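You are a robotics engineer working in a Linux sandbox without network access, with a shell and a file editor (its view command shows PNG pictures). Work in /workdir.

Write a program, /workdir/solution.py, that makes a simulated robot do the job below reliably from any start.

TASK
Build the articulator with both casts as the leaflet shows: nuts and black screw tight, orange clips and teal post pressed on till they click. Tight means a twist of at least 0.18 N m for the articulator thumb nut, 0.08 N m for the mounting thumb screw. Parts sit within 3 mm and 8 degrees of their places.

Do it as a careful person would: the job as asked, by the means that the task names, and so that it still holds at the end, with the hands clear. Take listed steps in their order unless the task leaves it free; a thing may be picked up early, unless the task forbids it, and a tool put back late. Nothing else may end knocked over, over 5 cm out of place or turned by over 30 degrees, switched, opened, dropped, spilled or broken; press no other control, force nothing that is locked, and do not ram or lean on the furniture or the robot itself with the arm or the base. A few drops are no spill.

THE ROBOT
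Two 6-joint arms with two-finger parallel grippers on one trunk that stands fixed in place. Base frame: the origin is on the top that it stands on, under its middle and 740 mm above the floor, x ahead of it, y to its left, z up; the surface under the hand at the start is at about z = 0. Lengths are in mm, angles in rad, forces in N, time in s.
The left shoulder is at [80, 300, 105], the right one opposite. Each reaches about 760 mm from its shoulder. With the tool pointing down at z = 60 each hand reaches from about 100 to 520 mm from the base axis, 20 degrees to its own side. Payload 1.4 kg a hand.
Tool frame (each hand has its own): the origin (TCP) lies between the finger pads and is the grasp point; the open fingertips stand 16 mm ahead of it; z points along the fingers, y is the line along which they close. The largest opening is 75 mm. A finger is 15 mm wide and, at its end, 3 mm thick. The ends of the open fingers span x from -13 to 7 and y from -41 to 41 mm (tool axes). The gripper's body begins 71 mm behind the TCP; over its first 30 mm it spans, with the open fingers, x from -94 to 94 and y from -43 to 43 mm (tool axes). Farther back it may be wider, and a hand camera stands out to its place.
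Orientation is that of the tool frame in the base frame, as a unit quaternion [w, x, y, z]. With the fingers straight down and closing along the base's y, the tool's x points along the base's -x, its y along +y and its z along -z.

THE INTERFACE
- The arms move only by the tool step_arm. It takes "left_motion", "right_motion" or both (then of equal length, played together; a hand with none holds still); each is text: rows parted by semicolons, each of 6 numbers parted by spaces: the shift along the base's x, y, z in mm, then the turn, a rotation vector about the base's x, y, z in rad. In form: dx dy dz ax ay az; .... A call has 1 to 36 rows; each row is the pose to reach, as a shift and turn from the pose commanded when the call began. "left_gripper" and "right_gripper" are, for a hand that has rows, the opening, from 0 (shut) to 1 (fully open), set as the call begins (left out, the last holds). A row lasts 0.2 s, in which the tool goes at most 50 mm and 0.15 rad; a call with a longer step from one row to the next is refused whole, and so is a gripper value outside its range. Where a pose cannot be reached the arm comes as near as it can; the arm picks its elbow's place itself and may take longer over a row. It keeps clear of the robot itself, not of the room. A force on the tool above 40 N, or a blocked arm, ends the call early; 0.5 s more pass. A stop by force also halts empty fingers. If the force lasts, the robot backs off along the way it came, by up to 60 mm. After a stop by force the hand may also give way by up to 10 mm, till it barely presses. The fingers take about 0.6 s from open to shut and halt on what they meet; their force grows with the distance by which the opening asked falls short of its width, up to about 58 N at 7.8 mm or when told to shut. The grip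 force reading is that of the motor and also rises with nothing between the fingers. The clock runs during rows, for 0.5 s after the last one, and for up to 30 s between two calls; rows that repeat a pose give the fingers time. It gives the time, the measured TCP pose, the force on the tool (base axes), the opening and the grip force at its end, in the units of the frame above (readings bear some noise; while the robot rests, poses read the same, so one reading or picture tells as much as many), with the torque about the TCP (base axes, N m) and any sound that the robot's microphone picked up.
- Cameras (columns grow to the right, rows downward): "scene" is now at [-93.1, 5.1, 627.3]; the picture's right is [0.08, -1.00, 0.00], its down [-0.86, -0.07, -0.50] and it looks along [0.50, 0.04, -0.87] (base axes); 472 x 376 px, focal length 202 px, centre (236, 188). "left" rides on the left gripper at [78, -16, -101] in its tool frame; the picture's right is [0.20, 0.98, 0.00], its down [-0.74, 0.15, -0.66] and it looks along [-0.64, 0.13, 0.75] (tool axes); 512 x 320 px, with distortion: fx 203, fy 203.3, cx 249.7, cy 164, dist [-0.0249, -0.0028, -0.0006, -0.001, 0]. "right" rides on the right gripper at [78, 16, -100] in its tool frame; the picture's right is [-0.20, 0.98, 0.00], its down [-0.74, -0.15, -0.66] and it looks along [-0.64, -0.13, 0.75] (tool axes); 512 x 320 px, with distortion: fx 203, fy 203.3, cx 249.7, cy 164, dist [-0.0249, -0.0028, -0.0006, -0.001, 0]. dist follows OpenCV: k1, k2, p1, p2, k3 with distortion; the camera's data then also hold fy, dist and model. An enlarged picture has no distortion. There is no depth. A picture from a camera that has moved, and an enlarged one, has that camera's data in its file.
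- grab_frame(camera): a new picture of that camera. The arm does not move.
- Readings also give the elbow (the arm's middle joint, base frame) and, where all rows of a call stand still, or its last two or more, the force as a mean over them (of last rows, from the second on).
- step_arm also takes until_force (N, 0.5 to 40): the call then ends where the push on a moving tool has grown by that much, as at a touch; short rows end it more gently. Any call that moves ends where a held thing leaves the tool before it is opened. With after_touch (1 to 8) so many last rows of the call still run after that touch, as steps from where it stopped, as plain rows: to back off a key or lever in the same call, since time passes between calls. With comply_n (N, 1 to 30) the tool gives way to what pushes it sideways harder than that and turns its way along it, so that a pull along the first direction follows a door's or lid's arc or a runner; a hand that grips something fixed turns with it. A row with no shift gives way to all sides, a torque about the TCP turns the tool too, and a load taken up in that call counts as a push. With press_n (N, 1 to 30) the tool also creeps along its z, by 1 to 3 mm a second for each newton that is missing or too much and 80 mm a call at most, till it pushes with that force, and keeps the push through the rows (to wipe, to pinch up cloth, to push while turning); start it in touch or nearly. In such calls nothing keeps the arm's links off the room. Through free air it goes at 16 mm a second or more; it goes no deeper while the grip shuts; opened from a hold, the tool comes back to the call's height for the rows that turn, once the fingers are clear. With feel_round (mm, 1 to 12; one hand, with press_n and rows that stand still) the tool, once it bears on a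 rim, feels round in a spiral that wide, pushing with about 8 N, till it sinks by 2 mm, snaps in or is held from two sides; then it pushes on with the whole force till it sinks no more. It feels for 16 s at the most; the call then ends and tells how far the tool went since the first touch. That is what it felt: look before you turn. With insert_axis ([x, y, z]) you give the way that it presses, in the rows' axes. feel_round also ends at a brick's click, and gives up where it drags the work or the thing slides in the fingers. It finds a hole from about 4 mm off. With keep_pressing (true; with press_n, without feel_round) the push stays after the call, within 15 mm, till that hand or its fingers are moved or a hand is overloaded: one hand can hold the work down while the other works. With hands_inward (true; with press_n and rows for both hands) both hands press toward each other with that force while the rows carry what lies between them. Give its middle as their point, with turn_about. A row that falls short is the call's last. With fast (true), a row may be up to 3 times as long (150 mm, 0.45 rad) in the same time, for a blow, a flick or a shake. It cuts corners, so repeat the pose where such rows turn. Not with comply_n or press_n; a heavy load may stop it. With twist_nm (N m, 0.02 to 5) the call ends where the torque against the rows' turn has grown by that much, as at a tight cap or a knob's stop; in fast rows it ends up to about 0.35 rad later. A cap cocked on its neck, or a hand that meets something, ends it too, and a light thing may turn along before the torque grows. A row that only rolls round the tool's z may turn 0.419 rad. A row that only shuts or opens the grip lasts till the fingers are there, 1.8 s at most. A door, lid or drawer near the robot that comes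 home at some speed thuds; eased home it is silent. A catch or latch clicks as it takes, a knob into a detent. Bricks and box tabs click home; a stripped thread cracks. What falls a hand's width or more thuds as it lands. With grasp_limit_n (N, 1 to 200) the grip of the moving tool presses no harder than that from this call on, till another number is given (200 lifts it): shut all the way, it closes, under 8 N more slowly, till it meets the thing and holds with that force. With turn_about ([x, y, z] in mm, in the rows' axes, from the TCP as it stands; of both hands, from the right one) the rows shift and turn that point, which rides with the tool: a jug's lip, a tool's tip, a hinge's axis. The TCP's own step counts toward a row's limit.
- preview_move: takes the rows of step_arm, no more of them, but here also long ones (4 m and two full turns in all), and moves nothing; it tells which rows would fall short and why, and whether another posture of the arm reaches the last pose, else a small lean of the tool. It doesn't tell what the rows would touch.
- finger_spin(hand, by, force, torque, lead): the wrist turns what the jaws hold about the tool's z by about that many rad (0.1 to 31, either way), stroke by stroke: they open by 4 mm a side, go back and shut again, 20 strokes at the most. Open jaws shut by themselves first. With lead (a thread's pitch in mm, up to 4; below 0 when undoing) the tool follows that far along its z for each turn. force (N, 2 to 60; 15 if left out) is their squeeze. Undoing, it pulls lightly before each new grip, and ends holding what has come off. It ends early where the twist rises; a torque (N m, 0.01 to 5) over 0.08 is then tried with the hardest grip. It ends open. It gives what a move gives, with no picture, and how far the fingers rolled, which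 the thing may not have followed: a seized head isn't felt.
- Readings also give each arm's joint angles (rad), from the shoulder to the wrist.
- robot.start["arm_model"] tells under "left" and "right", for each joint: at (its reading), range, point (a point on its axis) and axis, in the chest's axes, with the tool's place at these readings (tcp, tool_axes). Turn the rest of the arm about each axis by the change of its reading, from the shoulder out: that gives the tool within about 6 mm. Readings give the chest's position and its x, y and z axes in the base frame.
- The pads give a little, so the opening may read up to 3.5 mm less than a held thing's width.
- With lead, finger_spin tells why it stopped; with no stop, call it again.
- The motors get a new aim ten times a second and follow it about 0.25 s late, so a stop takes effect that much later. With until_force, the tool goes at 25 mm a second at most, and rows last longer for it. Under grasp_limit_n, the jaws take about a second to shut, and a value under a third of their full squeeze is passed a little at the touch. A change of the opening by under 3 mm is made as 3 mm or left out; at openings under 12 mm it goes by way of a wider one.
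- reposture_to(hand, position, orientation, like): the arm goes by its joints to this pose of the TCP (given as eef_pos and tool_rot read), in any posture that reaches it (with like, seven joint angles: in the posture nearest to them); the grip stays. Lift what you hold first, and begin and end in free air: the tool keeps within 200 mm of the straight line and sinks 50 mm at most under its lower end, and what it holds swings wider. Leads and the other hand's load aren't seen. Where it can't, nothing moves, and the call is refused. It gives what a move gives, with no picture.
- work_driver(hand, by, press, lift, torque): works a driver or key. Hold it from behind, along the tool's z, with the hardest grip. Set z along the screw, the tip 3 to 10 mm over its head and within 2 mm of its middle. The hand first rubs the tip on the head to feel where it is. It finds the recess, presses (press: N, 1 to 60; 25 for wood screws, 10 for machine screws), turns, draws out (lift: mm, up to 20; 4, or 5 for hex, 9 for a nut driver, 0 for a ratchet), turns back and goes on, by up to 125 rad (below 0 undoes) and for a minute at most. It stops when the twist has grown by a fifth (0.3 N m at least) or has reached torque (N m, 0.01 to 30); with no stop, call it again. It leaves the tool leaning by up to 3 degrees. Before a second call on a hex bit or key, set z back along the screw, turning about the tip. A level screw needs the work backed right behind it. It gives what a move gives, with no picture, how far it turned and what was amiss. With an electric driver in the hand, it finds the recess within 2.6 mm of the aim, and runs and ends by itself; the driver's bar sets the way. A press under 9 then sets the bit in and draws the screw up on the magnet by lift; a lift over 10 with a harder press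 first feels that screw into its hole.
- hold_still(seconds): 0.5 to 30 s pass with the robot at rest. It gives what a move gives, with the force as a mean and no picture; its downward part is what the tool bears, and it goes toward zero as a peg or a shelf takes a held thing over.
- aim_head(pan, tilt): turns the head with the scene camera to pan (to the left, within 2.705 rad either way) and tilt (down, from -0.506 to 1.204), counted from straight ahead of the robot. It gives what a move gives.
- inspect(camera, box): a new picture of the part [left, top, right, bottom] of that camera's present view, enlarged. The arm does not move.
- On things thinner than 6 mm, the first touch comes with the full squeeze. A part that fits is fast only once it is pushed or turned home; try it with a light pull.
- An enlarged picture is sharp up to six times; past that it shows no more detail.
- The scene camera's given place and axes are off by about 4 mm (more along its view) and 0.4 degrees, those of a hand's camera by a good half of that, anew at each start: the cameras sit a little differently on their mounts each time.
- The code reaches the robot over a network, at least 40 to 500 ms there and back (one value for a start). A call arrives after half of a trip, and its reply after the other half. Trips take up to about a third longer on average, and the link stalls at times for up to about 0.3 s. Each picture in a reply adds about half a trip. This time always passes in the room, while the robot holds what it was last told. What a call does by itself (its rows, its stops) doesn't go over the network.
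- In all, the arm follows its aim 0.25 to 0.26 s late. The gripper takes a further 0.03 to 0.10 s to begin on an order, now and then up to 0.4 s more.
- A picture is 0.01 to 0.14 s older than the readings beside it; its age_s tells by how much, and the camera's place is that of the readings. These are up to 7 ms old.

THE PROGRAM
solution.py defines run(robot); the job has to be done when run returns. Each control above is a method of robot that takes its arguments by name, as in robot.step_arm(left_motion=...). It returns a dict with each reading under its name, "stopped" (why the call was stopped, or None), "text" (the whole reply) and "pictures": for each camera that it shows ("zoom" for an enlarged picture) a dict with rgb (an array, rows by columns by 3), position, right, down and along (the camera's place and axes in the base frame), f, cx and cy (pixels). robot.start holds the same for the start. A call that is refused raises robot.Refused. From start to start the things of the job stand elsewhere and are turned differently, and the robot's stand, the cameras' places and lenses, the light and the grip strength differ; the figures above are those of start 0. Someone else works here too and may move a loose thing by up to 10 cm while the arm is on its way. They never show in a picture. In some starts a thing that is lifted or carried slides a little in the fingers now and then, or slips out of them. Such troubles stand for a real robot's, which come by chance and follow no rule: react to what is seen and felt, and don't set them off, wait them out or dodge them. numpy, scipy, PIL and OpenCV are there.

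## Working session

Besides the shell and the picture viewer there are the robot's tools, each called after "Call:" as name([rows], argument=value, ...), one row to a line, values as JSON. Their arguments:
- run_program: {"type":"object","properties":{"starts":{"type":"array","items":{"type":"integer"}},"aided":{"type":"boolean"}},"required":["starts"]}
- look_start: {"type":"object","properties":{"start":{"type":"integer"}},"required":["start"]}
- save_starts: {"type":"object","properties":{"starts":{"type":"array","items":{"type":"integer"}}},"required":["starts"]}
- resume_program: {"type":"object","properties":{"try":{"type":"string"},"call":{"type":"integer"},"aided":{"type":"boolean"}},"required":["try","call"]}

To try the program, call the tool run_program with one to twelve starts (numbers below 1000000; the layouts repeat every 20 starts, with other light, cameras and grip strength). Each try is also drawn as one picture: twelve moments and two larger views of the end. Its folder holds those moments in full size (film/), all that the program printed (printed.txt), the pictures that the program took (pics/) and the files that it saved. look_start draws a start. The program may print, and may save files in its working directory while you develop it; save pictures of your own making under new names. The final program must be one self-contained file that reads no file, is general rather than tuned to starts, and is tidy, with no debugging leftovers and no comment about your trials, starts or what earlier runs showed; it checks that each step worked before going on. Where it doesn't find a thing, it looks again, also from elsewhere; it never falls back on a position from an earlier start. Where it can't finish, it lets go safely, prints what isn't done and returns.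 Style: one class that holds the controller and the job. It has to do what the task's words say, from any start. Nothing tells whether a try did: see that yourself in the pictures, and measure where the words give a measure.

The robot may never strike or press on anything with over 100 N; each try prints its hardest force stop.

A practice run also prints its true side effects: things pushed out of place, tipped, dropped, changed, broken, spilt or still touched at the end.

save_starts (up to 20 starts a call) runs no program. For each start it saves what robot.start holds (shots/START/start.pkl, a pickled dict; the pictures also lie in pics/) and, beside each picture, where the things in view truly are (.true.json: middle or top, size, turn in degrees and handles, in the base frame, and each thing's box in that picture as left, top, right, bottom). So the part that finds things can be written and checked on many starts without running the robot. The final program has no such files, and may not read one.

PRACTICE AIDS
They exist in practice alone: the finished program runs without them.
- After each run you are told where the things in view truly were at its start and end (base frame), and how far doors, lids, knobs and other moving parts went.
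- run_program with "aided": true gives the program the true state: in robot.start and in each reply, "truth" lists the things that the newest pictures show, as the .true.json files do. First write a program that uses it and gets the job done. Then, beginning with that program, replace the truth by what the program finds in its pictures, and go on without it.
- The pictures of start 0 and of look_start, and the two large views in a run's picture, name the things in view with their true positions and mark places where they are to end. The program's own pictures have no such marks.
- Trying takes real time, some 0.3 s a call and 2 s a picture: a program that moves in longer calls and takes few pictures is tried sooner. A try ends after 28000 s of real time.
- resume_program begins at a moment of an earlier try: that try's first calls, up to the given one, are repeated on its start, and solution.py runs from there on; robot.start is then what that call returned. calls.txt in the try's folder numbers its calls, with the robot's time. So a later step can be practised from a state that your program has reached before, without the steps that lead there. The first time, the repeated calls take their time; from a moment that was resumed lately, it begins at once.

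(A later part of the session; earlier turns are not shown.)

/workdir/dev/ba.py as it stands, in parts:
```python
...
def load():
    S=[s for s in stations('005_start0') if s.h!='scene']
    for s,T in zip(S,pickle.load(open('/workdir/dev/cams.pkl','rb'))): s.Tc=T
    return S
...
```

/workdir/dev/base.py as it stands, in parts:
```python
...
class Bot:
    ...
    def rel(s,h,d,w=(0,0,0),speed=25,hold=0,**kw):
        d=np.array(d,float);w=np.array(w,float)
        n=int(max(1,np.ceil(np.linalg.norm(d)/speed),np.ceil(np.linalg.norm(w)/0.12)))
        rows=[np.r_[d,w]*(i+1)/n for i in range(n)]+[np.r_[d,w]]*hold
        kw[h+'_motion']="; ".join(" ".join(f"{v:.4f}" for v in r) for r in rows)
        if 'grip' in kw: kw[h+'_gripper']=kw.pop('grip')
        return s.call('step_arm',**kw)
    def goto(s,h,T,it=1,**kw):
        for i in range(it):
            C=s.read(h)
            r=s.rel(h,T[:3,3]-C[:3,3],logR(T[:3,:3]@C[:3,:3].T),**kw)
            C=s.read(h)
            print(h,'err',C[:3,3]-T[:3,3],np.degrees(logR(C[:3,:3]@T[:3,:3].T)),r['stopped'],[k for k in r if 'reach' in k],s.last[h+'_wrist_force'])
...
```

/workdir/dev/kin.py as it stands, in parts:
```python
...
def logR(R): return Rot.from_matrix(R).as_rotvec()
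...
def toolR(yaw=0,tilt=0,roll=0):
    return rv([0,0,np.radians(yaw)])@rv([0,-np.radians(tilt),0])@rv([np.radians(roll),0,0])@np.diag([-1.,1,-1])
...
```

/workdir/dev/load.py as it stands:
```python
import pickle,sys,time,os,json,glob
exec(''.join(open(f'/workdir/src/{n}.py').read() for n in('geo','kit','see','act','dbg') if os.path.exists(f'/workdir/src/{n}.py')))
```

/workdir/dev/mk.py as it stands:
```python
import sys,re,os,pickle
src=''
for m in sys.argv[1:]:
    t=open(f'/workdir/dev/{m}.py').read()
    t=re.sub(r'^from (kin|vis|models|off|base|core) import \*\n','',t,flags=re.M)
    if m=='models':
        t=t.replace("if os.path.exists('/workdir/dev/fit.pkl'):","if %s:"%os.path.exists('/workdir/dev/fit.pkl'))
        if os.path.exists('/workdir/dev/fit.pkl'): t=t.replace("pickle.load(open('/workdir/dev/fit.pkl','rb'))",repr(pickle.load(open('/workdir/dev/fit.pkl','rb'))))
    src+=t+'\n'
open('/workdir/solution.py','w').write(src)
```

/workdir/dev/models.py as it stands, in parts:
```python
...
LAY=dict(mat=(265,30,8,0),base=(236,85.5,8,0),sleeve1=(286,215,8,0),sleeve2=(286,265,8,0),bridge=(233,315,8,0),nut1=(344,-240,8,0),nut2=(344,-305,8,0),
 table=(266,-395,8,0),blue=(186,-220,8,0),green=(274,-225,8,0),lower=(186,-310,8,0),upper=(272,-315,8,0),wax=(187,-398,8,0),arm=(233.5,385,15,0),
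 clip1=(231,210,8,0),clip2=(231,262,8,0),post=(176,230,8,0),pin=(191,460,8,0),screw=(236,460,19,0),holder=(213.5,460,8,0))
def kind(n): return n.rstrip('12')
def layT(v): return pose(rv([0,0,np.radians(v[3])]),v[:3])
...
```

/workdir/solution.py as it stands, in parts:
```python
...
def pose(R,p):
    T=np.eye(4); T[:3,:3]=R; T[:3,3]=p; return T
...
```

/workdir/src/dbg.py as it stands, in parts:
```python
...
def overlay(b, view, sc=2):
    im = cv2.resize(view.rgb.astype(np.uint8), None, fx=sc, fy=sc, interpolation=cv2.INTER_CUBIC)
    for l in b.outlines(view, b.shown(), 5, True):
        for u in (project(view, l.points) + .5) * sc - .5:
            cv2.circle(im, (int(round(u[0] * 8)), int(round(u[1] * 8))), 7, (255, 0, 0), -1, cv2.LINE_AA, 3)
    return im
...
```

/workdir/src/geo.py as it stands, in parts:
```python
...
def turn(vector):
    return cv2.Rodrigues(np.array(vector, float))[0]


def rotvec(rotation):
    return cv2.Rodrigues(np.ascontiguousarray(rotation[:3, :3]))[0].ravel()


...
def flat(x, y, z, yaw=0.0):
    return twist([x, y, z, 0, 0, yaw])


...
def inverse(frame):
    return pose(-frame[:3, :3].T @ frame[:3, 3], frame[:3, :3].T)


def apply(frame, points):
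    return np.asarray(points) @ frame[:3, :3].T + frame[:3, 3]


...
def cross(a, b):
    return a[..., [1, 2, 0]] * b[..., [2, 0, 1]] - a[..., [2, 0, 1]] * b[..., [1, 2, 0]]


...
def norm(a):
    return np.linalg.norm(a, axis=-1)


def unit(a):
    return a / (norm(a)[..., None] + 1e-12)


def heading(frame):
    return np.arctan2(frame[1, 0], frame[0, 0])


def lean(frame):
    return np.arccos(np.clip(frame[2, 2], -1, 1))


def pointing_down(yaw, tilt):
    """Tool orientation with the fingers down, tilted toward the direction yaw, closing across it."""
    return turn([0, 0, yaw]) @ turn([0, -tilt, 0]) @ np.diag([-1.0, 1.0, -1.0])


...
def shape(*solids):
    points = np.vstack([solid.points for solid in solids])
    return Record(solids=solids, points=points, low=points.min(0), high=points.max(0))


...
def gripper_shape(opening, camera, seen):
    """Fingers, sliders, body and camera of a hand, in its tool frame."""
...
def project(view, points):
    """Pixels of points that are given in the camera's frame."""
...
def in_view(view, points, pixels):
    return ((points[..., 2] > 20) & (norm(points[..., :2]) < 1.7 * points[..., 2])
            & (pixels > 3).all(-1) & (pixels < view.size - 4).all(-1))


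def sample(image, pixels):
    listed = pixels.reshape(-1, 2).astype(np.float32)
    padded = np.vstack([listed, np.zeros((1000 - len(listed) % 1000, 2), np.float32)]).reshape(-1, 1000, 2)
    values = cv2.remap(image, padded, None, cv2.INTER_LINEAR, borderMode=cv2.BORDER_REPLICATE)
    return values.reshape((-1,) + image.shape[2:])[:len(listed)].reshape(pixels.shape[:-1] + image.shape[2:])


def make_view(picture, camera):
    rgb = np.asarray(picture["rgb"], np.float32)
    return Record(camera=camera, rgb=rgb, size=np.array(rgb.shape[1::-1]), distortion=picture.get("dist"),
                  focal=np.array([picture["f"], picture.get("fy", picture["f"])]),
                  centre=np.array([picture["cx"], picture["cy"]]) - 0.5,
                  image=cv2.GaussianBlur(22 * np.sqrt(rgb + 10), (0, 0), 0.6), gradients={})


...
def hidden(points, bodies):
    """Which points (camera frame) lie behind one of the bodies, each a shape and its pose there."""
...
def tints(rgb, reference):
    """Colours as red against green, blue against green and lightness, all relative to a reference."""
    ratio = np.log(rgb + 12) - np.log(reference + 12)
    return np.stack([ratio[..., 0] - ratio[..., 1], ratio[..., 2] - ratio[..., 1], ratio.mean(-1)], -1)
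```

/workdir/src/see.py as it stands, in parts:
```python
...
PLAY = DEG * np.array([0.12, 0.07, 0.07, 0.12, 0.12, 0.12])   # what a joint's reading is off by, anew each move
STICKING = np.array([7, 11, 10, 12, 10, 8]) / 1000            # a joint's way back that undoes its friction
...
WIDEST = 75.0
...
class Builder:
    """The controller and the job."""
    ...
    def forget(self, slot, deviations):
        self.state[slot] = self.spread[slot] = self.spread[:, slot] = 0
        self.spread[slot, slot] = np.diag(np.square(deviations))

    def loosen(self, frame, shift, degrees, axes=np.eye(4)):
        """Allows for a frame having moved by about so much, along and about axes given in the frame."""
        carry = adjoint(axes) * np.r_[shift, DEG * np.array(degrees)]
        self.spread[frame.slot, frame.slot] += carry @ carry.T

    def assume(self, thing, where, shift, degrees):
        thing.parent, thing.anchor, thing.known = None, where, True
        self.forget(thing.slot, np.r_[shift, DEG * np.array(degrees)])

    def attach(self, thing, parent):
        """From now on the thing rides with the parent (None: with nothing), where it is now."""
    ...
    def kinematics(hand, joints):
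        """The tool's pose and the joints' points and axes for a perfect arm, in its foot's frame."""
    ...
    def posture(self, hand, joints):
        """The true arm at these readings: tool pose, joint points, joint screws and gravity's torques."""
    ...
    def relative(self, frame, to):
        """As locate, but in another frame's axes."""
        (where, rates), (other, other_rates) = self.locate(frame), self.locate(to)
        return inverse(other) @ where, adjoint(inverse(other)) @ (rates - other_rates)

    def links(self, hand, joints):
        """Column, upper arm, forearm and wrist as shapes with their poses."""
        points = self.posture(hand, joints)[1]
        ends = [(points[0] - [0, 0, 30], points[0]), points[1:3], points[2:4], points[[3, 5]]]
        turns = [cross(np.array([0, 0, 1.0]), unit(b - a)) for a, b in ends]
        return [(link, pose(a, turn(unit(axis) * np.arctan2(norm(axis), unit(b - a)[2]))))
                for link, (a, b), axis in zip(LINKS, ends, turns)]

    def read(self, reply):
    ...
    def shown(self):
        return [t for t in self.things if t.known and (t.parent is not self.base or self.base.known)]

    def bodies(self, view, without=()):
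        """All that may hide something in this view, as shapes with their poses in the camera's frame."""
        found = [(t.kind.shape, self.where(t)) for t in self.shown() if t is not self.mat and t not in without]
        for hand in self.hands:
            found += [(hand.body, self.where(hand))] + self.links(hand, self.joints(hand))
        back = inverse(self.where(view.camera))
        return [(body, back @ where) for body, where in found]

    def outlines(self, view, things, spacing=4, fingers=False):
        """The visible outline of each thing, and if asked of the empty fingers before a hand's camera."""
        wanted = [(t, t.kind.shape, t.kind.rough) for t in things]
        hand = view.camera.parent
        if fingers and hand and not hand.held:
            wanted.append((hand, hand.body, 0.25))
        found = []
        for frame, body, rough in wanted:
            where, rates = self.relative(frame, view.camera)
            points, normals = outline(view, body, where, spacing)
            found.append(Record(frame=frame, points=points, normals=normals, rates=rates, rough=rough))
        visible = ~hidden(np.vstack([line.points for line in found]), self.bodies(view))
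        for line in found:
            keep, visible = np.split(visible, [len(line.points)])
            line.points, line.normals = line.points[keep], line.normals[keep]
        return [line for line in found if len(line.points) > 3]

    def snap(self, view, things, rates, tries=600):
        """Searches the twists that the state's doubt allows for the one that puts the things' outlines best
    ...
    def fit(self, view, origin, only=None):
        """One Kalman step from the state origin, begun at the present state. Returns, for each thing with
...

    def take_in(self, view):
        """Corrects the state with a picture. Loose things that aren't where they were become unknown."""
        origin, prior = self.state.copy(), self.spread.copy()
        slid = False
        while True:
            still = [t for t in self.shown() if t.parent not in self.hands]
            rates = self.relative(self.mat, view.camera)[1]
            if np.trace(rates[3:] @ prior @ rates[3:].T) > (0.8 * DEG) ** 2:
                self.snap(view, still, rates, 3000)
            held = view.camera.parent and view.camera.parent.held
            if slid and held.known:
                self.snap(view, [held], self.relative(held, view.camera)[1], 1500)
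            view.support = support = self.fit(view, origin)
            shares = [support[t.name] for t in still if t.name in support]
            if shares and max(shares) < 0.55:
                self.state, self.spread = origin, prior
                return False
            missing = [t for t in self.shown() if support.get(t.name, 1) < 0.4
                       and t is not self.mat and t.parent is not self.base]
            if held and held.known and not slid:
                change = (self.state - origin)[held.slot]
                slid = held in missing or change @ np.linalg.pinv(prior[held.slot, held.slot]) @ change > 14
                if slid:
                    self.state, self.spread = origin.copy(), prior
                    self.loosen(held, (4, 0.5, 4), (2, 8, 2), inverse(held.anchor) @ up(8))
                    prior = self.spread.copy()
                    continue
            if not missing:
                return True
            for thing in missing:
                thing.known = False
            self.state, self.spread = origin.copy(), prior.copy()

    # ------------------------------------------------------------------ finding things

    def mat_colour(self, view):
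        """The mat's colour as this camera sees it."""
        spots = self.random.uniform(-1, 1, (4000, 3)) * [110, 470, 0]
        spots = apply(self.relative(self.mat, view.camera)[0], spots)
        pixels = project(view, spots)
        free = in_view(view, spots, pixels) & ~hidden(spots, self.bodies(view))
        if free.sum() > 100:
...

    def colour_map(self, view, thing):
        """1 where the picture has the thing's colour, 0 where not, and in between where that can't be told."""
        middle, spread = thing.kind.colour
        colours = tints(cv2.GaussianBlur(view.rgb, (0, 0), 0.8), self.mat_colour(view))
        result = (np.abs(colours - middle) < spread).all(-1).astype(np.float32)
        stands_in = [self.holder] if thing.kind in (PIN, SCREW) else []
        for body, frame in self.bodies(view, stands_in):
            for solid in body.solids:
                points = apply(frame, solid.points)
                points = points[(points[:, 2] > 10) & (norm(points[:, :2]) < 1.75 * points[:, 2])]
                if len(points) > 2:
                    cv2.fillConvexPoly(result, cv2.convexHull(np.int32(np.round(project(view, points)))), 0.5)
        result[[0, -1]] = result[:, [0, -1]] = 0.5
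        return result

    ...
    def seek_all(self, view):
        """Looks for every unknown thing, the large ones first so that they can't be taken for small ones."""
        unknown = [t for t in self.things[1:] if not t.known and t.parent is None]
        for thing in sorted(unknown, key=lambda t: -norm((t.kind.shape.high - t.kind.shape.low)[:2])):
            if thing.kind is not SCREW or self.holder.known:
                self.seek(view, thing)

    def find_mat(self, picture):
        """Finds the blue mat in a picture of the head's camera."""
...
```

```bash
cd /workdir/dev; python3 t2.py 2>&1 | cut -c1-230 | awk 'NR<45 || NR%5==0 || /^   /'
```

```text
True
13 True mat:98 ['mat', 'bas'] 3.0691373348236084
14 True mat:98 bas:92 ['mat', 'bas', 'sle1', 'sle2', 'bri3', 'cli13', 'cli14', 'pos15'] 6.9062111377716064
16 True mat:99 ['mat', 'bas', 'sle1', 'sle2', 'bri3', 'thu4', 'thu5', 'low6', 'low8', 'upp10', 'upp11', 'cli13', 'cli14', 'pos15'] 9.916436433792114
15 True mat:86 sle2:100 bri3:94 cli14:100 ['mat', 'bas', 'sle1', 'sle2', 'bri3', 'thu4', 'thu5', 'low6', 'low8', 'upp10', 'upp11', 'cli13', 'cli14', 'pos15'] 10.849469184875488
   mat               mat      [ 0.13 -0.32  0.  ] 0.1
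   base              base     [-0.06 -0.56  0.01] 0.0
   sleeve (1)        sleeve1  [-0.2  -0.59  0.  ] 0.1
   sleeve (2)        sleeve2  [-0.31 -0.58  0.  ] 0.1
   bridge (3)        bridge   [-0.4  -0.63 -0.  ] -179.9
   thumb nut (4)     nut1     [ 0.8  -0.62 -0.  ] 0.1
   thumb nut (5)     nut2     [ 0.89 -0.6  -0.  ] 0.1
   lower plate (6)   blue     [ 0.68 -1.16 -0.  ] 0.1
   lower cast (8)    lower    [ 1.01 -1.14 -0.  ] 0.0
   upper cast (10)   upper    [ 1.01 -0.84 -0.  ] 0.1
   upper plate (11)  green    [ 0.84 -0.92 -0.  ] 0.4
   clip (13)         clip1    [-0.16 -0.71 -0.  ] 0.1
   clip (14)         clip2    [-0.3  -0.67 -0.  ] 179.9
   post (15)         post     [-0.22 -0.91 -0.  ] 0.1
left 1 True [  0.19 -10.5   -3.25   2.36   3.1   -2.97] mat:98 bri3:91 lef:100 ? ['pin7', 'wax9', 'thu17'] 0.4 1.1
left 2 True [-0.02  0.04  0.15  0.02  0.   -0.  ] mat:100 hol:100 inc16:98 ? ['pin7', 'wax9', 'thu17'] 0.1 0.1
left 1 True [ 1.53 -3.93  1.71  0.44 -0.04  0.11] mat:100 hol:75 sle2:96 bri3:94 upp12:82 inc16:84 lef:100 ? ['pin7', 'wax9'] 0.1 0.2
left 2 True [ 0.04  0.06  0.05  0.03 -0.04  0.  ] mat:100 hol:100 inc16:93 thu17:87 ? ['pin7', 'wax9'] 0.1 0.1
left 1 True [ 0.79  0.44  0.93 -0.09  0.04 -0.22] mat:98 hol:100 bri3:90 upp12:80 inc16:100 thu17:87 lef:100 ? ['pin7', 'wax9'] 0.1 0.1
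left 2 True [-0.17  0.06  0.17  0.04 -0.01  0.01] bri3:90 upp12:94 ? ['pin7', 'wax9'] 0.1 0.1
left 1 True [ 0.27  0.23  0.8  -0.18  0.13 -0.1 ] mat:100 hol:100 sle2:100 bri3:95 upp12:88 inc16:89 thu17:85 lef:100 ? ['pin7', 'wax9'] 0.1 0.1
left 2 True [-0.15  0.09 -0.01  0.04  0.06  0.01] sle2:100 bri3:100 ? ['pin7', 'wax9'] 0.1 0.1
left 1 True [-0.47  1.15  0.04 -0.2   0.   -0.17] mat:95 bas:95 hol:83 sle1:75 bri3:75 upp12:86 cli13:95 cli14:94 pos15:88 inc16:91 thu17:100 lef:95 ? ['pin7', 'wax9'] 0.1 0.1
left 2 True [-0.05 -0.09 -0.04 -0.02 -0.02 -0.03] pos15:96 ? ['pin7', 'wax9'] 0.1 0.1
left 1 True [ 0.2   0.4   0.17 -0.05 -0.14  0.04] mat:98 bas:92 hol:100 sle2:96 bri3:82 upp12:69 cli13:100 cli14:100 pos15:84 inc16:94 thu17:81 lef:100 ? ['pin7', 'wax9'] 0.1 0.4
left 2 True [-0.07 -0.04 -0.02 -0.01  0.   -0.02] cli13:100 pos15:91 ? ['pin7', 'wax9'] 0.1 0.1
left 1 True [-0.65 -0.43  0.34  0.09 -0.18 -0.07] mat:100 bas:92 hol:88 sle1:88 sle2:81 bri3:73 upp12:84 cli13:100 cli14:94 pos15:87 inc16:91 thu17:82 lef:97 ? ['pin7', 'wax9'] 0.1 0.3
left 2 True [-0.05  0.03  0.06  0.01  0.01 -0.02] mat:100 bas:93 sle1:100 sle2:100 cli13:100 cli14:100 pos15:100 lef:100 ? ['pin7', 'wax9'] 0.1 0.1
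left 1 True [-0.19  0.42  0.29 -0.03 -0.07 -0.08] mat:100 bas:90 hol:100 sle1:100 sle2:93 bri3:78 upp12:87 cli13:95 cli14:100 pos15:75 thu17:70 lef:95 ? ['pin7', 'wax9'] 0.1 0.3
left 2 True [ 0.03  0.08 -0.06  0.   -0.03 -0.04] sle1:100 sle2:99 bri3:100 lef:100 ? ['pin7', 'wax9'] 0.1 0.1
left 1 True [-0.14  0.23  0.18 -0.06  0.05  0.14] mat:96 bas:86 sle1:94 sle2:89 bri3:79 low6:70 upp12:95 cli13:95 cli14:91 pos15:100 lef:97 ? ['pin7', 'wax9'] 0.1 0.3
left 2 True [-0.08 -0.05 -0.1  -0.01 -0.03  0.  ] sle1:100 cli13:100 cli14:100 ? ['pin7', 'wax9'] 0.1 0.1
left 1 True [-0.59  0.29  0.2  -0.03 -0.18  0.19] mat:100 bas:85 sle1:83 sle2:91 bri3:94 upp12:94 cli13:100 cli14:100 pos15:100 lef:95 ? ['pin7', 'wax9'] 0.1 0.4
left 2 True [-0.05  0.    0.02 -0.   -0.    0.01] bri3:100 upp12:91 ? ['pin7', 'wax9'] 0.1 0.1
left 1 True [-0.22  0.69 -0.35 -0.17 -0.13  0.04] mat:97 bas:87 sle1:97 sle2:100 low6:83 upp11:77 cli13:100 lef:97 ? ['pin7', 'wax9'] 0.1 0.3
left 2 True [-0.05  0.02 -0.04 -0.01  0.    0.01] sle1:100 sle2:100 ? ['pin7', 'wax9'] 0.1 0.1
left 1 True [ 0.47  0.49  0.41 -0.02  0.18 -0.07] mat:98 bas:79 sle1:97 sle2:88 cli13:81 lef:97 ? ['pin7', 'wax9'] 0.1 0.3
left 2 True [-0.   -0.05 -0.01 -0.01  0.01 -0.  ] mat:97 bas:89 sle1:95 lef:100 ? ['pin7', 'wax9'] 0.1 0.1
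left 1 True [ 0.56 -0.21  0.2  -0.06  0.07  0.08] mat:100 bas:82 sle1:84 sle2:80 bri3:73 low6:81 upp10:95 upp11:87 upp12:92 cli13:100 cli14:100 pos15:100 lef:100 ? ['pin7', 'wax9'] 0.1 0.3
left 2 True [0. 0. 0. 0. 0. 0.]  ? ['pin7', 'wax9'] 0.1 0.1
left 1 True [0. 0. 0. 0. 0. 0.]  ? ['pin7', 'wax9'] 0.1 0.4
left 2 True [-0.08 -0.06 -0.09 -0.   -0.   -0.01] mat:100 thu4:100 thu5:98 upp11:81 ? ['pin7'] 0.1 0.5
right 1 True [ 0.23  0.2  -0.73 -0.07  0.04  0.03] mat:100 thu4:96 thu5:96 pin7:100 low8:100 wax9:73 upp10:98 upp11:91 rig:100 ? [] 0.1 0.0
right 2 True [ 0.01 -0.07 -0.04  0.    0.04 -0.01] mat:100 low6:100 low8:100 wax9:100 ? [] 0.1 0.0
right 1 True [-0.85  0.06 -0.18  0.24 -0.07 -0.16] mat:100 bas:92 bri3:78 thu4:95 thu5:92 low6:77 pin7:100 low8:91 upp10:100 upp11:95 rig:100 ? ['wax9'] 0.1 0.0
right 2 True [-0.13 -0.05  0.1   0.01 -0.01  0.03] mat:100 thu4:98 thu5:100 upp11:98 rig:100 ? [] 0.1 0.0
right 1 True [ 0.03  0.05  0.22 -0.02  0.05  0.12] mat:98 bas:81 sle1:79 rig:100 ? [] 0.1 0.0
right 2 True [-0.07  0.12 -0.01  0.04 -0.03 -0.01] mat:100 bas:96 rig:100 ? [] 0.1 0.0
left 1 True [ 0.27  0.3  -0.25 -0.01  0.02  0.05] mat:98 bas:89 low6:79 low8:88 upp10:100 upp11:89 lef:100 ? ['bri3'] 0.1 0.3
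left 2 True [0.01 0.02 0.02 0.   0.   0.01] mat:100 upp11:86 lef:8 ? ['bri3'] 0.1 0.0
left 1 True [ 0.81  0.85  0.22 -0.06  0.15 -0.16] mat:100 bas:83 thu4:81 low6:70 upp11:85 lef:100 ? ['bri3'] 0.1 0.1
   mat               mat      [-0.15 -0.46  0.  ] 0.1
   base              base     [-0.26 -0.4   0.04] 0.1
   holder            holder   [-1.11 -0.22  0.  ] 0.3
   sleeve (1)        sleeve1  [-0.5  -0.34  0.04] 0.1
   sleeve (2)        sleeve2  [-0.64 -0.33  0.03] 0.1
   thumb nut (4)     nut1     [ 0.79 -0.7  -0.02] 0.1
   thumb nut (5)     nut2     [ 1.04 -0.82 -0.03] 0.1
   lower plate (6)   blue     [ 0.48 -1.06  0.01] 0.1
   pin table (7)     table    [ 1.34 -1.28  0.04] 0.2
   lower cast (8)    lower    [ 0.78 -1.25  0.04] 0.1
   wax bite (9)      wax      [ 1.21 -0.58  0.  ] 0.4
   upper cast (10)   upper    [ 1.05 -1.02 -0.14] 0.2
   upper plate (11)  green    [ 0.72 -0.86  0.  ] 0.5
   upper arm (12)    arm      [-0.15 -0.33  0.05] 0.1
   clip (13)         clip1    [-0.44 -0.48  0.03] 0.2
   clip (14)         clip2    [-0.51 -0.42 -0.01] -179.8
   post (15)         post     [-0.59 -0.63 -0.03] 0.1
   incisal pin (16)  pin      [-1.08 -0.51 -0.02] 0.1
   thumb screw (17)  screw    [-1.11 -0.45 -0.02] 0.2
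```

```bash
cd /workdir/src; python3 - <<'E'
t=open('see.py').read()
t=t.replace("if fingers and hand and not hand.held:","if fingers and hand and not hand.held and hand.width > 25:")
a=t.index("    def take_in"); b=t.index("    # ------------------------------------------------------------------ finding things")
t=t[:a]+'''    def take_in(self, view):
        """Corrects the state with a picture, unless it makes no sense. A held part is searched for in the
        fingers if it slid. Loose things that aren't where they were become unknown."""
        origin, prior = self.state.copy(), self.spread.copy()
        held = next((t for t in self.shown() if t.parent in self.hands), None)
        rates = self.relative(self.mat, view.camera)[1]
        unsure, slid = np.trace(rates[3:] @ prior @ rates[3:].T) > (0.8 * DEG) ** 2, False
        while True:
            still = [t for t in self.shown() if t is not held]
            if unsure:
                self.snap(view, still, rates, 6000)
            if slid and held.known:
                self.snap(view, [held], self.relative(held, view.camera)[1], 1500)
            view.support = support = self.fit(view, origin)
            shares = [support[t.name] for t in still if t.name in support]
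            if unsure and (len(shares) < 3 or np.median(shares) < 0.65):
                self.state, self.spread, view.support = origin, prior, {}
                return False
            missing = [t for t in self.shown() if t is not self.mat and t.parent is not self.base
                       and support.get(t.name, 1) < 0.45]
            if held and not slid:
                change = (self.state - origin)[held.slot]
                slid = held in missing or change @ np.linalg.pinv(prior[held.slot, held.slot]) @ change > 16
                if slid:
                    self.state, self.spread = origin.copy(), prior
                    self.loosen(held, (4, 0.5, 4), (2, 8, 2), inverse(held.anchor) @ up(8))
                    prior = self.spread.copy()
                    continue
            missing = [t for t in missing if self.colour_share(view, t) < 0.7]
            if not missing:
                return True
            for thing in missing:
                thing.known = False
            self.state, self.spread = origin.copy(), prior.copy()

'''+t[b:]
t=t.replace('''    def colour_map(self, view, thing):
        """1 where the picture has the thing's colour, 0 where not, and in between where that can't be told."""
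        middle, spread = thing.kind.colour
        colours = tints(cv2.GaussianBlur(view.rgb, (0, 0), 0.8), self.mat_colour(view))
        result = (np.abs(colours - middle) < spread).all(-1).astype(np.float32)
''','''    def own_colour(self, view, thing):
        middle, spread = thing.kind.colour
        colours = tints(cv2.GaussianBlur(view.rgb, (0, 0), 0.8), self.mat_colour(view))
        return np.float32((np.abs(colours - middle) < spread).all(-1))

    def colour_share(self, view, thing):
        """How much of what should be seen of the thing has its colour."""
        solid = thing.kind.shape.solids[0]
        points = apply(self.relative(thing, view.camera)[0], 0.8 * solid.points + 0.2 * solid.points.mean(0))
        pixels = project(view, points)
        seen = in_view(view, points, pixels) & ~hidden(points, self.bodies(view, [thing]))
        return sample(self.own_colour(view, thing), pixels[seen]).mean() if seen.sum() > 5 else 1.0

    def colour_map(self, view, thing):
        """1 where the picture has the thing's colour, 0 where not, and in between where that can't be told."""
        result = self.own_colour(view, thing)
''')
open('see.py','w').write(t)
E
cat > act.py <<'E'

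    # ------------------------------------------------------------------ looking

    def picture(self, camera):
        picture = self.call("grab_frame", camera=camera.name)["pictures"][camera.name]
        view = make_view(picture, camera)
        view.good = self.take_in(view)
        return view

    def enlarge(self, wide, points):
        """Takes in an enlarged picture of the part of a wide one that shows these points."""
        pixels = project(wide, apply(inverse(self.where(wide.camera)), points))
        pixels = np.clip(pixels, 0, wide.size)
        size = wide.size * np.clip(((np.ptp(pixels, axis=0) + 12) / wide.size).max(), 1 / 6, 0.7)
        corner = np.clip((pixels.min(0) + pixels.max(0) - size) / 2, 0, wide.size - size)
        reply = self.call("inspect", camera=wide.camera.name, box=[int(v) for v in np.r_[corner, corner + size]])
        view = make_view(reply["pictures"]["zoom"], wide.camera)
        view.good = self.take_in(view)
        return view

    def look_at(self, hand, part, also=()):
        """A wide and a close look at a part, and at more points. Tells whether it is where it was thought."""
        views = [self.picture(hand.camera)]
        if part.known:
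            views.append(self.enlarge(views[0], np.vstack([apply(self.where(part), part.kind.shape.points), *also])))
        return part.known and views[-1].support.get(part.name, 0) > 0.55

    def scan_from_head(self):
        wide = self.picture(self.head)
        for y in (120, -120, -360, 360):
            corners = np.c_[box(270, 320, (0, y)), np.full(4, 20)]
            self.seek_all(self.enlarge(wide, apply(self.where(self.mat), corners)))

    def lookout(self, hand, inward, radius=270):
        """A tool pose over the hand's side of the table, so many degrees toward the other side."""
        yaw = inward * DEG * (-1 if hand.name == "left" else 1)
        place = hand.foot.anchor[:2, 3] + radius * np.array([np.cos(yaw), np.sin(yaw)])
        return pose((*place, 160), pointing_down(yaw, 8 * DEG))

    def scan_from_hand(self, hand, directions):
        for inward in directions:
            self.travel(hand, self.lookout(hand, inward), WIDEST)
            wide = self.picture(hand.camera)
            if not wide.good:
                continue
            self.seek_all(wide)
            if not all(t.known for t in self.things):
                below = np.c_[box(120, 200, (-60, 0)), np.zeros(4)]
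                where = self.where(hand)
                self.seek_all(self.enlarge(wide, apply(flat(*where[:2, 3], 20, heading(where) + np.pi), below)))

    def survey(self):
        """Finds everything, and learns each arm's errors from a few postures."""
        for tilt in (1.05, 1.2, 0.85):
            self.call("aim_head", pan=0.0, tilt=tilt)
            if self.find_mat(self.call("grab_frame", camera="scene")["pictures"]["scene"]):
                break
        else:
            raise RuntimeError("the mat isn't in sight")
        self.scan_from_head()
        for hand in self.hands:
            self.scan_from_hand(hand, (5, 45, -45))

    def search(self, thing):
        """Looks for a thing from everywhere until it is found."""
        for directions in ((0, -45), (50, 20, -20, -70)):
            for hand in self.hands:
                if not thing.known:
                    self.park(self.other(hand))
                    self.scan_from_hand(hand, directions)
            if not thing.known:
                self.scan_from_head()
        if not thing.known:
            raise RuntimeError(f"the {thing.name} isn't to be found")

    # ------------------------------------------------------------------ moving an arm

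    def other(self, hand):
        return self.hands[hand is self.hands[0]]

    def solve(self, hand, goal, joints=None):
        """Readings at which the true tool comes nearest to a pose, and by how much it misses it."""
        if joints is None:
            away = goal[:3, 3] - hand.foot.anchor[:3, 3]
            joints = np.array([-np.arctan2(away[1], away[0]), 0.4, 1.4, 1.0, 1.57, 0.0])
        for _ in range(40):
            where, _, screws, _ = self.posture(hand, joints)
            miss = np.r_[goal[:3, 3] - where[:3, 3], 60 * rotvec(goal @ inverse(where))]
            slopes = np.vstack([screws[:3] + cross(screws[3:].T, where[:3, 3]).T, 60 * screws[3:]])
            wish = slopes.T @ miss
            slopes *= ~((joints <= hand.low) & (wish < 0) | (joints >= hand.high) & (wish > 0))
            step = np.linalg.solve(slopes.T @ slopes + np.eye(6), slopes.T @ miss)
            joints = np.clip(joints + step / max(1, np.abs(step).max() / 0.4), hand.low, hand.high)
            if np.abs(step).max() < 1e-4:
                break
        return joints, norm(miss)

    def drive(self, hand, postures, opening=None, rest=2, **options):
        """Takes the arm through postures, one a row. Tells whether nothing stopped it on the way."""
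        aims = [joints + hand.lag for joints in postures + postures[-1:] * rest]
        if opening is not None:
            options[hand.name + "_gripper"] = float(np.clip(opening / WIDEST, 0, 1))
        while aims:
            origin, rows = self.kinematics(hand, hand.aim)[0], []
            for aim in aims[:36]:
                where = self.kinematics(hand, aim)[0]
                rows.append(np.r_[where[:3, 3] - origin[:3, 3], rotvec(where @ inverse(origin))])
                if norm(rows[-1][3:]) > 2.6:
                    break
            text = "; ".join(" ".join(f"{value:.5f}" for value in row) for row in rows)
            reply = self.call("step_arm", **{hand.name + "_motion": text}, **options)
            self.forget(hand.play, PLAY)
            if reply["stopped"] or any("out of reach" in key for key in reply):
                hand.aim = hand.joints + hand.lag
                return False
            hand.aim, aims = aims[len(rows) - 1], aims[len(rows):]
        return True

    def aimed(self, hand):
        """The posture that the arm is told to have, whatever holds it back."""
        return hand.aim - hand.lag

    def rest_free(self, hand):
        """Notes how far the arm trails its command while it touches nothing."""
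        hand.lag = hand.aim - self.joints(hand)

    def relax(self, hand):
        self.drive(hand, [self.joints(hand)])

    def line(self, hand, joints, goal, step):
        """Postures that take the tool straight from where these joints have it to a pose."""
        start = self.posture(hand, joints)[0]
        shift, rotation = goal[:3, 3] - start[:3, 3], rotvec(goal @ inverse(start))
        count, postures = 1 + int(max(norm(shift) / step, norm(rotation) / 0.1)), []
        for share in np.arange(1, count + 1) / count:
            where = pose(start[:3, 3] + share * shift, turn(share * rotation) @ start[:3, :3])
            joints = self.solve(hand, where, joints)[0]
            postures.append(joints)
        return postures

    def glide(self, hand, goal, step=8, **options):
        return self.drive(hand, self.line(hand, self.aimed(hand), goal, step), **options)

    def run_up(self, hand, joints):
        """Postures that reach one with every joint turning as it will when the tool goes on down, so that
        friction leaves the same offset each time."""
        lower = self.solve(hand, up(-20) @ self.posture(hand, joints)[0], joints)[0]
        back = np.where(lower > joints - 3e-4, STICKING, -STICKING)
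        return [np.clip(joints - share * back, hand.low, hand.high) for share in (1, 1, 1, 0.6, 0.3, 0.1, 0)]

    def gaps(self, hand, where, body, ignore=()):
        """Distances from the gripper with its tool at a pose, and from what it holds, to each thing."""
        moving = [(body, where)]
        if hand.held:
            moving.append((hand.held.kind.shape, where @ self.relative(hand.held, hand)[0]))
        return np.array([min(gap(*mover, t.kind.shape, self.where(t)) for mover in moving)
                         for t in self.things if t.anchor is not None and t is not hand.held and t not in ignore])

    def travel(self, hand, goal, opening=None):
        """Goes up, over everything in the way and down to a pose."""
        first, last = self.aimed(hand), self.solve(hand, goal)[0]
        start, axis = self.posture(hand, first)[0], hand.foot.anchor[:2, 3]
        nearest = min(200, norm(start[:2, 3] - axis), norm(goal[:2, 3] - axis))
        body = gripper_shape(max(hand.width, opening or 0), hand.camera.anchor, False)
        count = 2 + int(max(norm(goal[:3, 3] - start[:3, 3]) / 25, np.abs(last - first).max() / 0.1))
        stations, joints, height = [], first, 0.0
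        for share in np.linspace(0, 1, count):
            where = self.posture(hand, first + share * (last - first))[0]
            where[:3, 3] = start[:3, 3] + share * (goal[:3, 3] - start[:3, 3])
            where[:2, 3] = axis + unit(where[:2, 3] - axis) * max(nearest, norm(where[:2, 3] - axis))
            for height in np.arange(max(where[2, 3], height - 24), 300, 6):
                where[2, 3] = height
                joints = self.solve(hand, where, joints)[0]
                if self.gaps(hand, self.posture(hand, joints)[0], body).min() > 16:
                    break
            stations.append(where)
        heights = np.array([where[2, 3] for where in stations])
        heights = np.minimum(np.maximum.accumulate(heights), np.maximum.accumulate(heights[::-1])[::-1])
        padded = np.pad(heights, 1, "edge")
        for where, height in zip(stations, np.maximum.reduce([padded[:-2], heights, padded[2:]])):
            where[2, 3] = height
        postures = self.line(hand, first, stations[0], 12)
        arrived = self.drive(hand, postures, rest=1) if stations[0][2, 3] > start[2, 3] + 3 else True
        postures = [self.aimed(hand)]
        for where in stations[1:]:
            postures += self.line(hand, postures[-1], where, 35)
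        postures += postures[-1:] * 2
        postures += self.line(hand, postures[-1], goal, 10)[:-1] + self.run_up(hand, last)
        if not (arrived and self.drive(hand, postures, opening)):
            raise RuntimeError(f"the {hand.name} arm was stopped on its way")
        self.rest_free(hand)

    def park(self, hand):
        goal = self.lookout(hand, -15, 250)
        if norm((self.where(hand) - goal)[:3, 3]) > 30:
            self.travel(hand, goal)

    # ------------------------------------------------------------------ choosing a grip

    def awkwardness(self, hand, where, opening, rise, part):
        """The cost of working with the tool at a pose, and up to rise above it; infinite if that can't be."""
        joints, miss = self.solve(hand, where)
        if miss > 0.3:
            return np.inf
        higher, miss = self.solve(hand, up(rise) @ where, joints)
        if miss > 0.3:
            return np.inf
        body = gripper_shape(opening, hand.camera.anchor, False)
        over_mat = apply(inverse(self.where(self.mat)) @ where, body.points)
        to_leaflets = (125 + over_mat[:, 2] / 3 - over_mat[:, 0]).min()
        to_itself = min(gap(body, where, *link) for link in self.links(hand, joints)[:2]) - 12
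        held, hand.held = hand.held, None
        gaps = np.r_[self.gaps(hand, where, body, (part, self.mat)), to_leaflets, to_itself]
        hand.held = held
        if gaps.min() < 0.5:
            return np.inf
        slack = np.minimum(np.minimum(joints, higher) - hand.low, hand.high - np.maximum(joints, higher))
        return (np.maximum(12 - gaps, 0) ** 2).sum() / 20 + 150 * (np.maximum(0.25 - slack, 0) ** 2).sum() \
            + 0.3 * joints[5] ** 2 + norm(where[:2, 3] - hand.foot.anchor[:2, 3]) / 200

    @staticmethod
    def likenesses(its_kind):
        count = its_kind.symmetry or 24
        return [flat(0, 0, 0, 2 * np.pi * k / count) for k in range(count)]

    def choose_grip(self, part, seat):
        """The hand, the tool's pose in the part's frame and the part's width for bringing it to its seat."""
        its_kind, lies, best = part.kind, self.where(part), (np.inf,)
        for hand in self.hands:
            for tilt in sorted((0, 10, 15, 20, 25, 30, 35, 42), key=lambda t: abs(t - its_kind.tilt)):
                extra, at_seat = ((tilt - its_kind.tilt) / 10) ** 2, {}
                for direction, x, width in its_kind.grips if extra < best[0] else ():
                    for degrees in range(0, 360, 15) if direction is None else [direction]:
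                        rotation = pointing_down(degrees * DEG, tilt * DEG)
                        tip = np.array([x, 0, its_kind.tips + 6 * np.sin(tilt * DEG)])
                        grip = pose(tip - rotation @ [-1, 0, 16], rotation)
                        cost = extra + self.awkwardness(hand, lies @ grip, min(width + 18, WIDEST), 35, part)
                        if cost >= best[0]:
                            continue
                        key = degrees if its_kind.symmetry else None
                        if key not in at_seat:
                            at_seat[key] = min(
                                self.awkwardness(hand, seat @ like @ grip, width + 10, its_kind.entry + 8, part)
                                for like in self.likenesses(its_kind))
                        if cost + at_seat[key] < best[0]:
                            best = cost + at_seat[key], hand, grip, width
        if len(best) == 1:
            raise RuntimeError(f"no hand can bring the {part.name} to its place")
        return best[1:]

    # ------------------------------------------------------------------ taking and placing

    def pick(self, part, place):
        """Takes a part so that it can be brought to its place on the base. Returns the hand."""
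        for _ in range(6):
            if not part.known:
                self.search(part)
            hand, grip, width = self.choose_grip(part, self.where(self.base) @ place)
            self.park(self.other(hand))
            above = part.kind.shape.high[2] - part.kind.tips + 18
            self.travel(hand, up(above) @ self.where(part) @ grip, min(width + 18, WIDEST))
            if all(self.near(hand, part, grip, height) for height in (2, 0)) and self.grasp(hand, part, width):
                return hand
            self.travel(hand, up(60) @ self.where(hand))
            part.known = False
            self.seek(self.picture(hand.camera), part)
        raise RuntimeError(f"the {part.name} couldn't be taken")

    def near(self, hand, part, grip, height):
        """Looks at a part again, and if it is still there brings the open fingers to height over the grip."""
        self.loosen(part, (0.4, 0.4, 0), (0, 0, 0.5))
        if not self.look_at(hand, part):
            return False
        self.rest_free(hand)
        return self.glide(hand, up(height) @ self.where(part) @ grip, 6)

    def grasp(self, hand, part, width):
        self.drive(hand, [self.aimed(hand)], 0, rest=8, grasp_limit_n=part.kind.squeeze)
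        if abs(hand.width - width + 1) < 4.5:
            hand.held = part
            self.loosen(part, (1, 1, 0.25), (0.7, 0.7, 2))
            if self.look_at(hand, part):
                self.attach(part, hand)
                return True
        self.let_go(hand, width)
        return False

    def let_go(self, hand, width):
        if hand.held and hand.held.parent is hand:
            self.attach(hand.held, None)
        hand.held = None
        self.drive(hand, [self.aimed(hand)], min(width + 10, WIDEST), rest=4)

    def misfit(self, part, seat):
        """How far a part's mating features lie beside those of its seat, and how high it is over it."""
        miss = inverse(seat) @ self.where(part)
        return norm(miss[:2, 3]) + part.kind.span * abs(heading(miss)) + 10 * lean(miss), miss[2, 3]

    def carrying(self, hand, part, seat):
        """The tool's pose that puts the held part at a seat."""
        return seat @ inverse(self.relative(part, hand)[0])

    def line_up(self, hand, part, place):
        """Brings the held part just over its place, looking and correcting in turn."""
        hover = part.kind.entry + 4
        for attempt in range(8):
            self.loosen(self.base, (0.15, 0.15, 0), (0, 0, 0.1))
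            self.loosen(part, (0.3, 0.1, 0.3), (0.2, 0.6, 0.2), inverse(part.anchor) @ up(8))
            guide = apply(self.where(self.base) @ place @ up(part.kind.entry - 12), np.c_[box(30, 30), np.zeros(4)])
            if not self.look_at(hand, part, [guide]):
                return False
            self.rest_free(hand)
            seat = self.where(self.base) @ place
            beside, height = self.misfit(part, seat)
            if beside < 0.4 + 0.08 * attempt and abs(height - hover) < 3:
                return True
            goal = self.carrying(hand, part, up(hover) @ seat)
            self.drive(hand, self.run_up(hand, self.solve(hand, goal, self.joints(hand))[0]))
        return True

    def lower(self, hand, part, place):
        """Lowers the lined-up part onto its place. Tells whether it went all the way."""
        goal = self.carrying(hand, part, self.where(self.base) @ place)
        for height in ([part.kind.entry - 9] if part.kind.entry > 14 else []) + [-3]:
            self.glide(hand, up(height) @ goal, 2 if height > part.kind.entry - 20 else 4)
            if (self.where(hand) - goal)[2, 3] > max(height, 0) + 2:
                return False
        return True

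    def build_in(self, part, place):
        hand = self.pick(part, place)
        width, seat = hand.width, self.where(self.base) @ place
        place = place @ min(self.likenesses(part.kind), key=lambda like: self.awkwardness(
            hand, self.carrying(hand, part, seat @ like), width + 10, part.kind.entry + 8, part))
        self.travel(hand, self.carrying(hand, part, up(part.kind.entry + 6) @ self.where(self.base) @ place))
        for _ in range(3):
            if not self.line_up(hand, part, place):
                raise RuntimeError("lost")
            if self.lower(hand, part, place):
                break
            self.look_at(hand, part)
            self.glide(hand, self.carrying(hand, part, up(part.kind.entry + 4) @ self.where(self.base) @ place))
        else:
            raise RuntimeError("stuck")
        self.look_at(hand, part)
        self.relax(hand)
        self.let_go(hand, width)
        self.attach(part, self.base)
        self.loosen(part, (0.5, 0.5, 1), (1, 1, 1))
        self.look_at(hand, part)
        self.expect(part, place, (0.4, 0.4, 1), (0.3, 0.3, 2))

    def work(self):
        if not self.mat.known:
            self.survey()
        for its_kind, x, y, z, degrees in LEAFLET[self.done:]:
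            self.step(self.parts[self.done], flat(x, y, z, degrees * DEG))
            self.done += 1

    def step(self, part, place):
        self.build_in(part, place)
E
cat > wrap.py <<'E'


import pickle, base64, zlib, time, traceback
class Dev(Builder):
    def __init__(self, robot):
        self.n = 0; self.log = []; self.t = 0; self.nv = 0
        super().__init__(robot)
    def say(self, *a): print(f'[{self.n} {self.t:.0f}s]', *a)
    def call(self, control, **kw):
        self.n += 1
        r = super().call(control, **kw)
        self.t = r.get('time', self.t)
        self.log.append((control, kw, dict(r)))
        odd = {k: v for k, v in r.items() if not k.startswith(('left_', 'right_', 'chest', 'head', 'time', 'text', 'pictures', 'truth')) and v}
        if odd: self.say(control, odd)
        return r
    def take_in(self, view):
        h = view.camera.parent; T0 = self.where(view.camera); kn = [t for t in self.things if t.known]
        held = h.held if h and h.held and h.held.parent is h else None
        if held: H0 = self.relative(held, h)[0]
        ok = super().take_in(view)
        lost = [t.name for t in kn if not t.known]
        if VERBOSE or lost or not ok:
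            self.say('  pic', view.camera.name[0], int(view.focal[0]), '' if ok else 'BAD', fmt(inverse(T0) @ self.where(view.camera)).round(1), sup(view), f'LOST {lost}' if lost else '',
                     f'inhand {fmt(inverse(H0) @ self.relative(held, h)[0]).round(1)}' if held else '')
        if OVERLAY or lost or not ok: cv2.imwrite(f'ov_{self.n:04d}.jpg', overlay(self, view, 1.5)[..., ::-1])
        return ok
    def seek(self, view, thing):
        ok = super().seek(view, thing)
        if ok and (self.done or VERBOSE > 1): self.say('  found', thing.name, fmt(self.where(thing)).round(1))
        return ok
    def choose_grip(self, part, seat):
        t = time.process_time(); hand, grip, width = r = super().choose_grip(part, seat); T = self.where(part) @ grip
        self.say('grip', part.name, hand.name, 'yaw', round(heading(T) / DEG % 360 - 180), 'tilt', round(180 - lean(T) / DEG), f'{time.process_time() - t:.1f}s')
        return r
    def grasp(self, hand, part, width):
        ok = super().grasp(hand, part, width)
        self.say('grasp', ok, hand.width, 'tool in part', self.relative(hand, part)[0][:3, 3], 'part in tool', self.relative(part, hand)[0][:3, 3], 'at', fmt(self.where(part)).round(1))
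        return ok
    def misfit(self, part, seat):
        r = super().misfit(part, seat)
        self.say('  misfit', round(r[0], 2), fmt(inverse(self.where(self.base)) @ self.where(part))[:3] - (inverse(self.where(self.base)) @ seat)[:3, 3], fmt(inverse(seat) @ self.where(part))[3:])
        return r
    def glide(self, hand, goal, *a, **kw):
        r = super().glide(hand, goal, *a, **kw)
        if hand.held: self.say('  glide to z', round(goal[2, 3], 1), 'off', (self.where(hand) - goal)[:3, 3], (rotvec(self.where(hand) @ inverse(goal)) / DEG).round(1), 'F', hand.force)
        return r
    def expect(self, thing, relative, *a):
        self.say('placed', thing.name, fmt(self.relative(thing, self.base)[0]), 'base', fmt(self.where(self.base)))
        super().expect(thing, relative, *a)
    def frames(self): return self.things + [self.head] + [f for h in self.hands for f in (h.foot, h.camera)]
    def snapshot(self, tag):
        s = dict(n=self.n, done=self.done, state=self.state, spread=self.spread, colours=self.mat_colours,
                 frames=[(f.anchor, f.parent and f.parent.name, getattr(f, 'known', None)) for f in self.frames()],
                 hands=[{k: (v and v.name if k == 'held' else v) for k, v in vars(h).items() if k not in ('foot', 'camera', 'body')} for h in self.hands])
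        pickle.dump(s, open(f'snap_{tag}.pkl', 'wb')); self.say('SNAP', tag)
    def restore(self, s):
        by = {f.name: f for f in self.things + self.hands}
        self.n, self.done, self.state, self.spread, self.mat_colours = s['n'], s['done'], s['state'], s['spread'], s['colours']
        for f, (a, p, k) in zip(self.frames(), s['frames']): f.anchor, f.parent, f.known = a, by.get(p), k
        for h, d in zip(self.hands, s['hands']):
            vars(h).update(d); h.held = by.get(h.held); h.body = gripper_shape(max(h.width, .5), h.camera.anchor, True)
    def step(self, part, place):
        self.snapshot(self.done)
        if self.done >= STOP: raise StopIteration
        super().step(part, place)
def run(robot):
    if SNAP:
        robot = Record(**{k: getattr(robot, k) for k in dir(robot) if not k.startswith('_')})
        now, robot.start = robot.start, pickle.loads(zlib.decompress(base64.b64decode(START)))
    b = Dev(robot)
    if SNAP: b.restore(pickle.loads(zlib.decompress(base64.b64decode(SNAP))))
    t = time.time()
    try: (EXPERIMENT or Dev.work)(b)
    except StopIteration: pass
    except Exception: print(traceback.format_exc()[-1500:]); b.snapshot('fail')
    print('real time', round(time.time() - t), 'cpu', round(time.process_time()))
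    if LOG: pickle.dump(b.log, open('log.pkl', 'wb'))
E
cat > ../dev/make.py <<'E'
import sys,pickle,zlib,base64,argparse,re
a=argparse.ArgumentParser(); a.add_argument('--snap'); a.add_argument('--stop',type=int,default=99); a.add_argument('-v',type=int,default=0); a.add_argument('--ov',type=int,default=0); a.add_argument('--log',type=int,default=0); a.add_argument('--exp'); a.add_argument('--final',action='store_true'); a=a.parse_args()
R=lambda n:open(f'/workdir/src/{n}.py').read()
src=''.join(map(R,('geo','kit','see','act')))
if a.final: src+=R('end')
else:
    z=lambda o:base64.b64encode(zlib.compress(pickle.dumps(o))).decode(); snap=start=None
    if a.snap:
        run,tag=a.snap.split(':'); import glob; d=glob.glob(f'/workdir/runs/{run}*')[0]; s=pickle.load(open(f'{d}/snap_{tag}.pkl','rb')); snap=z(s); print(d,'call',s['n'])
        st=pickle.load(open('/workdir/shots/0/start.pkl','rb'))
        for p in st['pictures'].values(): p.pop('rgb')
        start=z(st)
    src+=R('dbg')+R('wrap')+f'\nEXPERIMENT=None\nVERBOSE={a.v}\nOVERLAY={a.ov}\nLOG={a.log}\nSTOP={a.stop}\nSNAP={snap!r}\nSTART={start!r}\n'
    if a.exp: src+=R(a.exp)+'\nEXPERIMENT=experiment\n'
open('/workdir/solution.py','w').write(src); compile(src,'s','exec')
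E
cd ../dev; cat > t3.py <<'E'
from load import *
import models
st=pickle.load(open('../shots/0/start.pkl','rb')); b=Builder(Record(start=st))
for t,n in zip(b.things,'mat base holder sleeve1 sleeve2 bridge nut1 nut2 blue table lower wax upper green arm clip1 clip2 post pin screw'.split()): b.assume(t,models.layT(models.LAY[n]),(1,1,0),(0,0,1))
for part,(k,x,y,z,d) in zip(b.parts,LEAFLET):
    seat=b.where(b.base)@flat(x,y,z,d*DEG); t=time.time()
    try:
        hand,grip,w=b.choose_grip(part,seat); T=b.where(part)@grip
        c=[(b.awkwardness(hand,seat@l@grip,w+10,k.entry+8,part),round(heading(seat@l@grip)/DEG%360-180)) for l in b.likenesses(k)]
        print(part.name,hand.name,'yaw',round(heading(T)/DEG%360-180),'tilt',round(180-lean(T)/DEG),'pick',round(b.awkwardness(hand,T,min(w+18,75),35,part),1),'place',np.array(min(c)),round(time.time()-t,1))
    except RuntimeError as e: print(e)
    b.assume(part,seat,(1,1,0),(0,0,1))
E
python3 t3.py
```

```text
sleeve (1) left yaw -15 tilt 20 pick 1.2 place [  1.95 -45.  ] 3.0
sleeve (2) left yaw -15 tilt 15 pick 1.1 place [  1.62 -30.  ] 3.1
no hand can bring the bridge (3) to its place
thumb nut (4) right yaw 15 tilt 25 pick 1.4 place [ 5.1 45. ] 5.5
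thumb nut (5) right yaw 0 tilt 20 pick 1.4 place [ 3.59 90.  ] 4.2
lower plate (6) right yaw 0 tilt 15 pick 0.8 place [8.19 0.  ] 3.6
pin table (7) right yaw -30 tilt 15 pick 1.1 place [ 5.52 45.  ] 4.8
lower cast (8) left yaw -90 tilt 42 pick 3.1 place [ 17.72 -90.  ] 0.6
wax bite (9) right yaw 0 tilt 0 pick 7.3 place [15.99  0.  ] 0.6
upper cast (10) right yaw 90 tilt 15 pick 1.9 place [ 2.38 90.  ] 0.7
upper plate (11) right yaw 105 tilt 15 pick 1.8 place [  3.8 105. ] 3.8
upper arm (12) left yaw 0 tilt 10 pick 4.9 place [6.67 0.  ] 0.3
clip (13) left yaw 0 tilt 20 pick 1.0 place [4.9 0. ] 0.3
clip (14) left yaw 0 tilt 0 pick 1.5 place [11.04  0.  ] 0.3
post (15) left yaw 0 tilt 10 pick 1.8 place [  2.81 -45.  ] 2.9
incisal pin (16) left yaw 75 tilt 25 pick 1.1 place [  3.81 -75.  ] 3.6
thumb screw (17) left yaw 30 tilt 15 pick 2.6 place [  5.33 -15.  ] 4.5
```

```bash
cd /workdir/dev; cat > exp5.py <<'E'
def run(robot):
    b=Bot(robot); h='right'
    b.goto(h,pose(toolR(0,10),[300,-300,120]),2,hold=2)
    C=b.read(h); out=[]
    for g in (1,.45):
      b.rel(h,[0,0,0],hold=4,grip=g)
      for tilt in (0,10,20,30):
        for yaw in (0,30,60,90,-90):
            for z in (28,90):
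                rs=np.arange(260,85,-5.)
                rows=[np.r_[np.array([60+r,-300,z])-C[:3,3],logR(toolR(yaw,tilt)@C[:3,:3].T)] for r in rs]
                r=b.call('preview_move',right_motion="; ".join(" ".join(f"{v:.4f}" for v in x) for x in rows))
                out.append((g,tilt,yaw,z,r['text']))
    print({k:v for k,v in r.items()})
    pickle.dump(out,open('prev.pkl','wb'))
E
cd ..; python3 dev/mk.py kin base exp5
```

```text
(no output)
```

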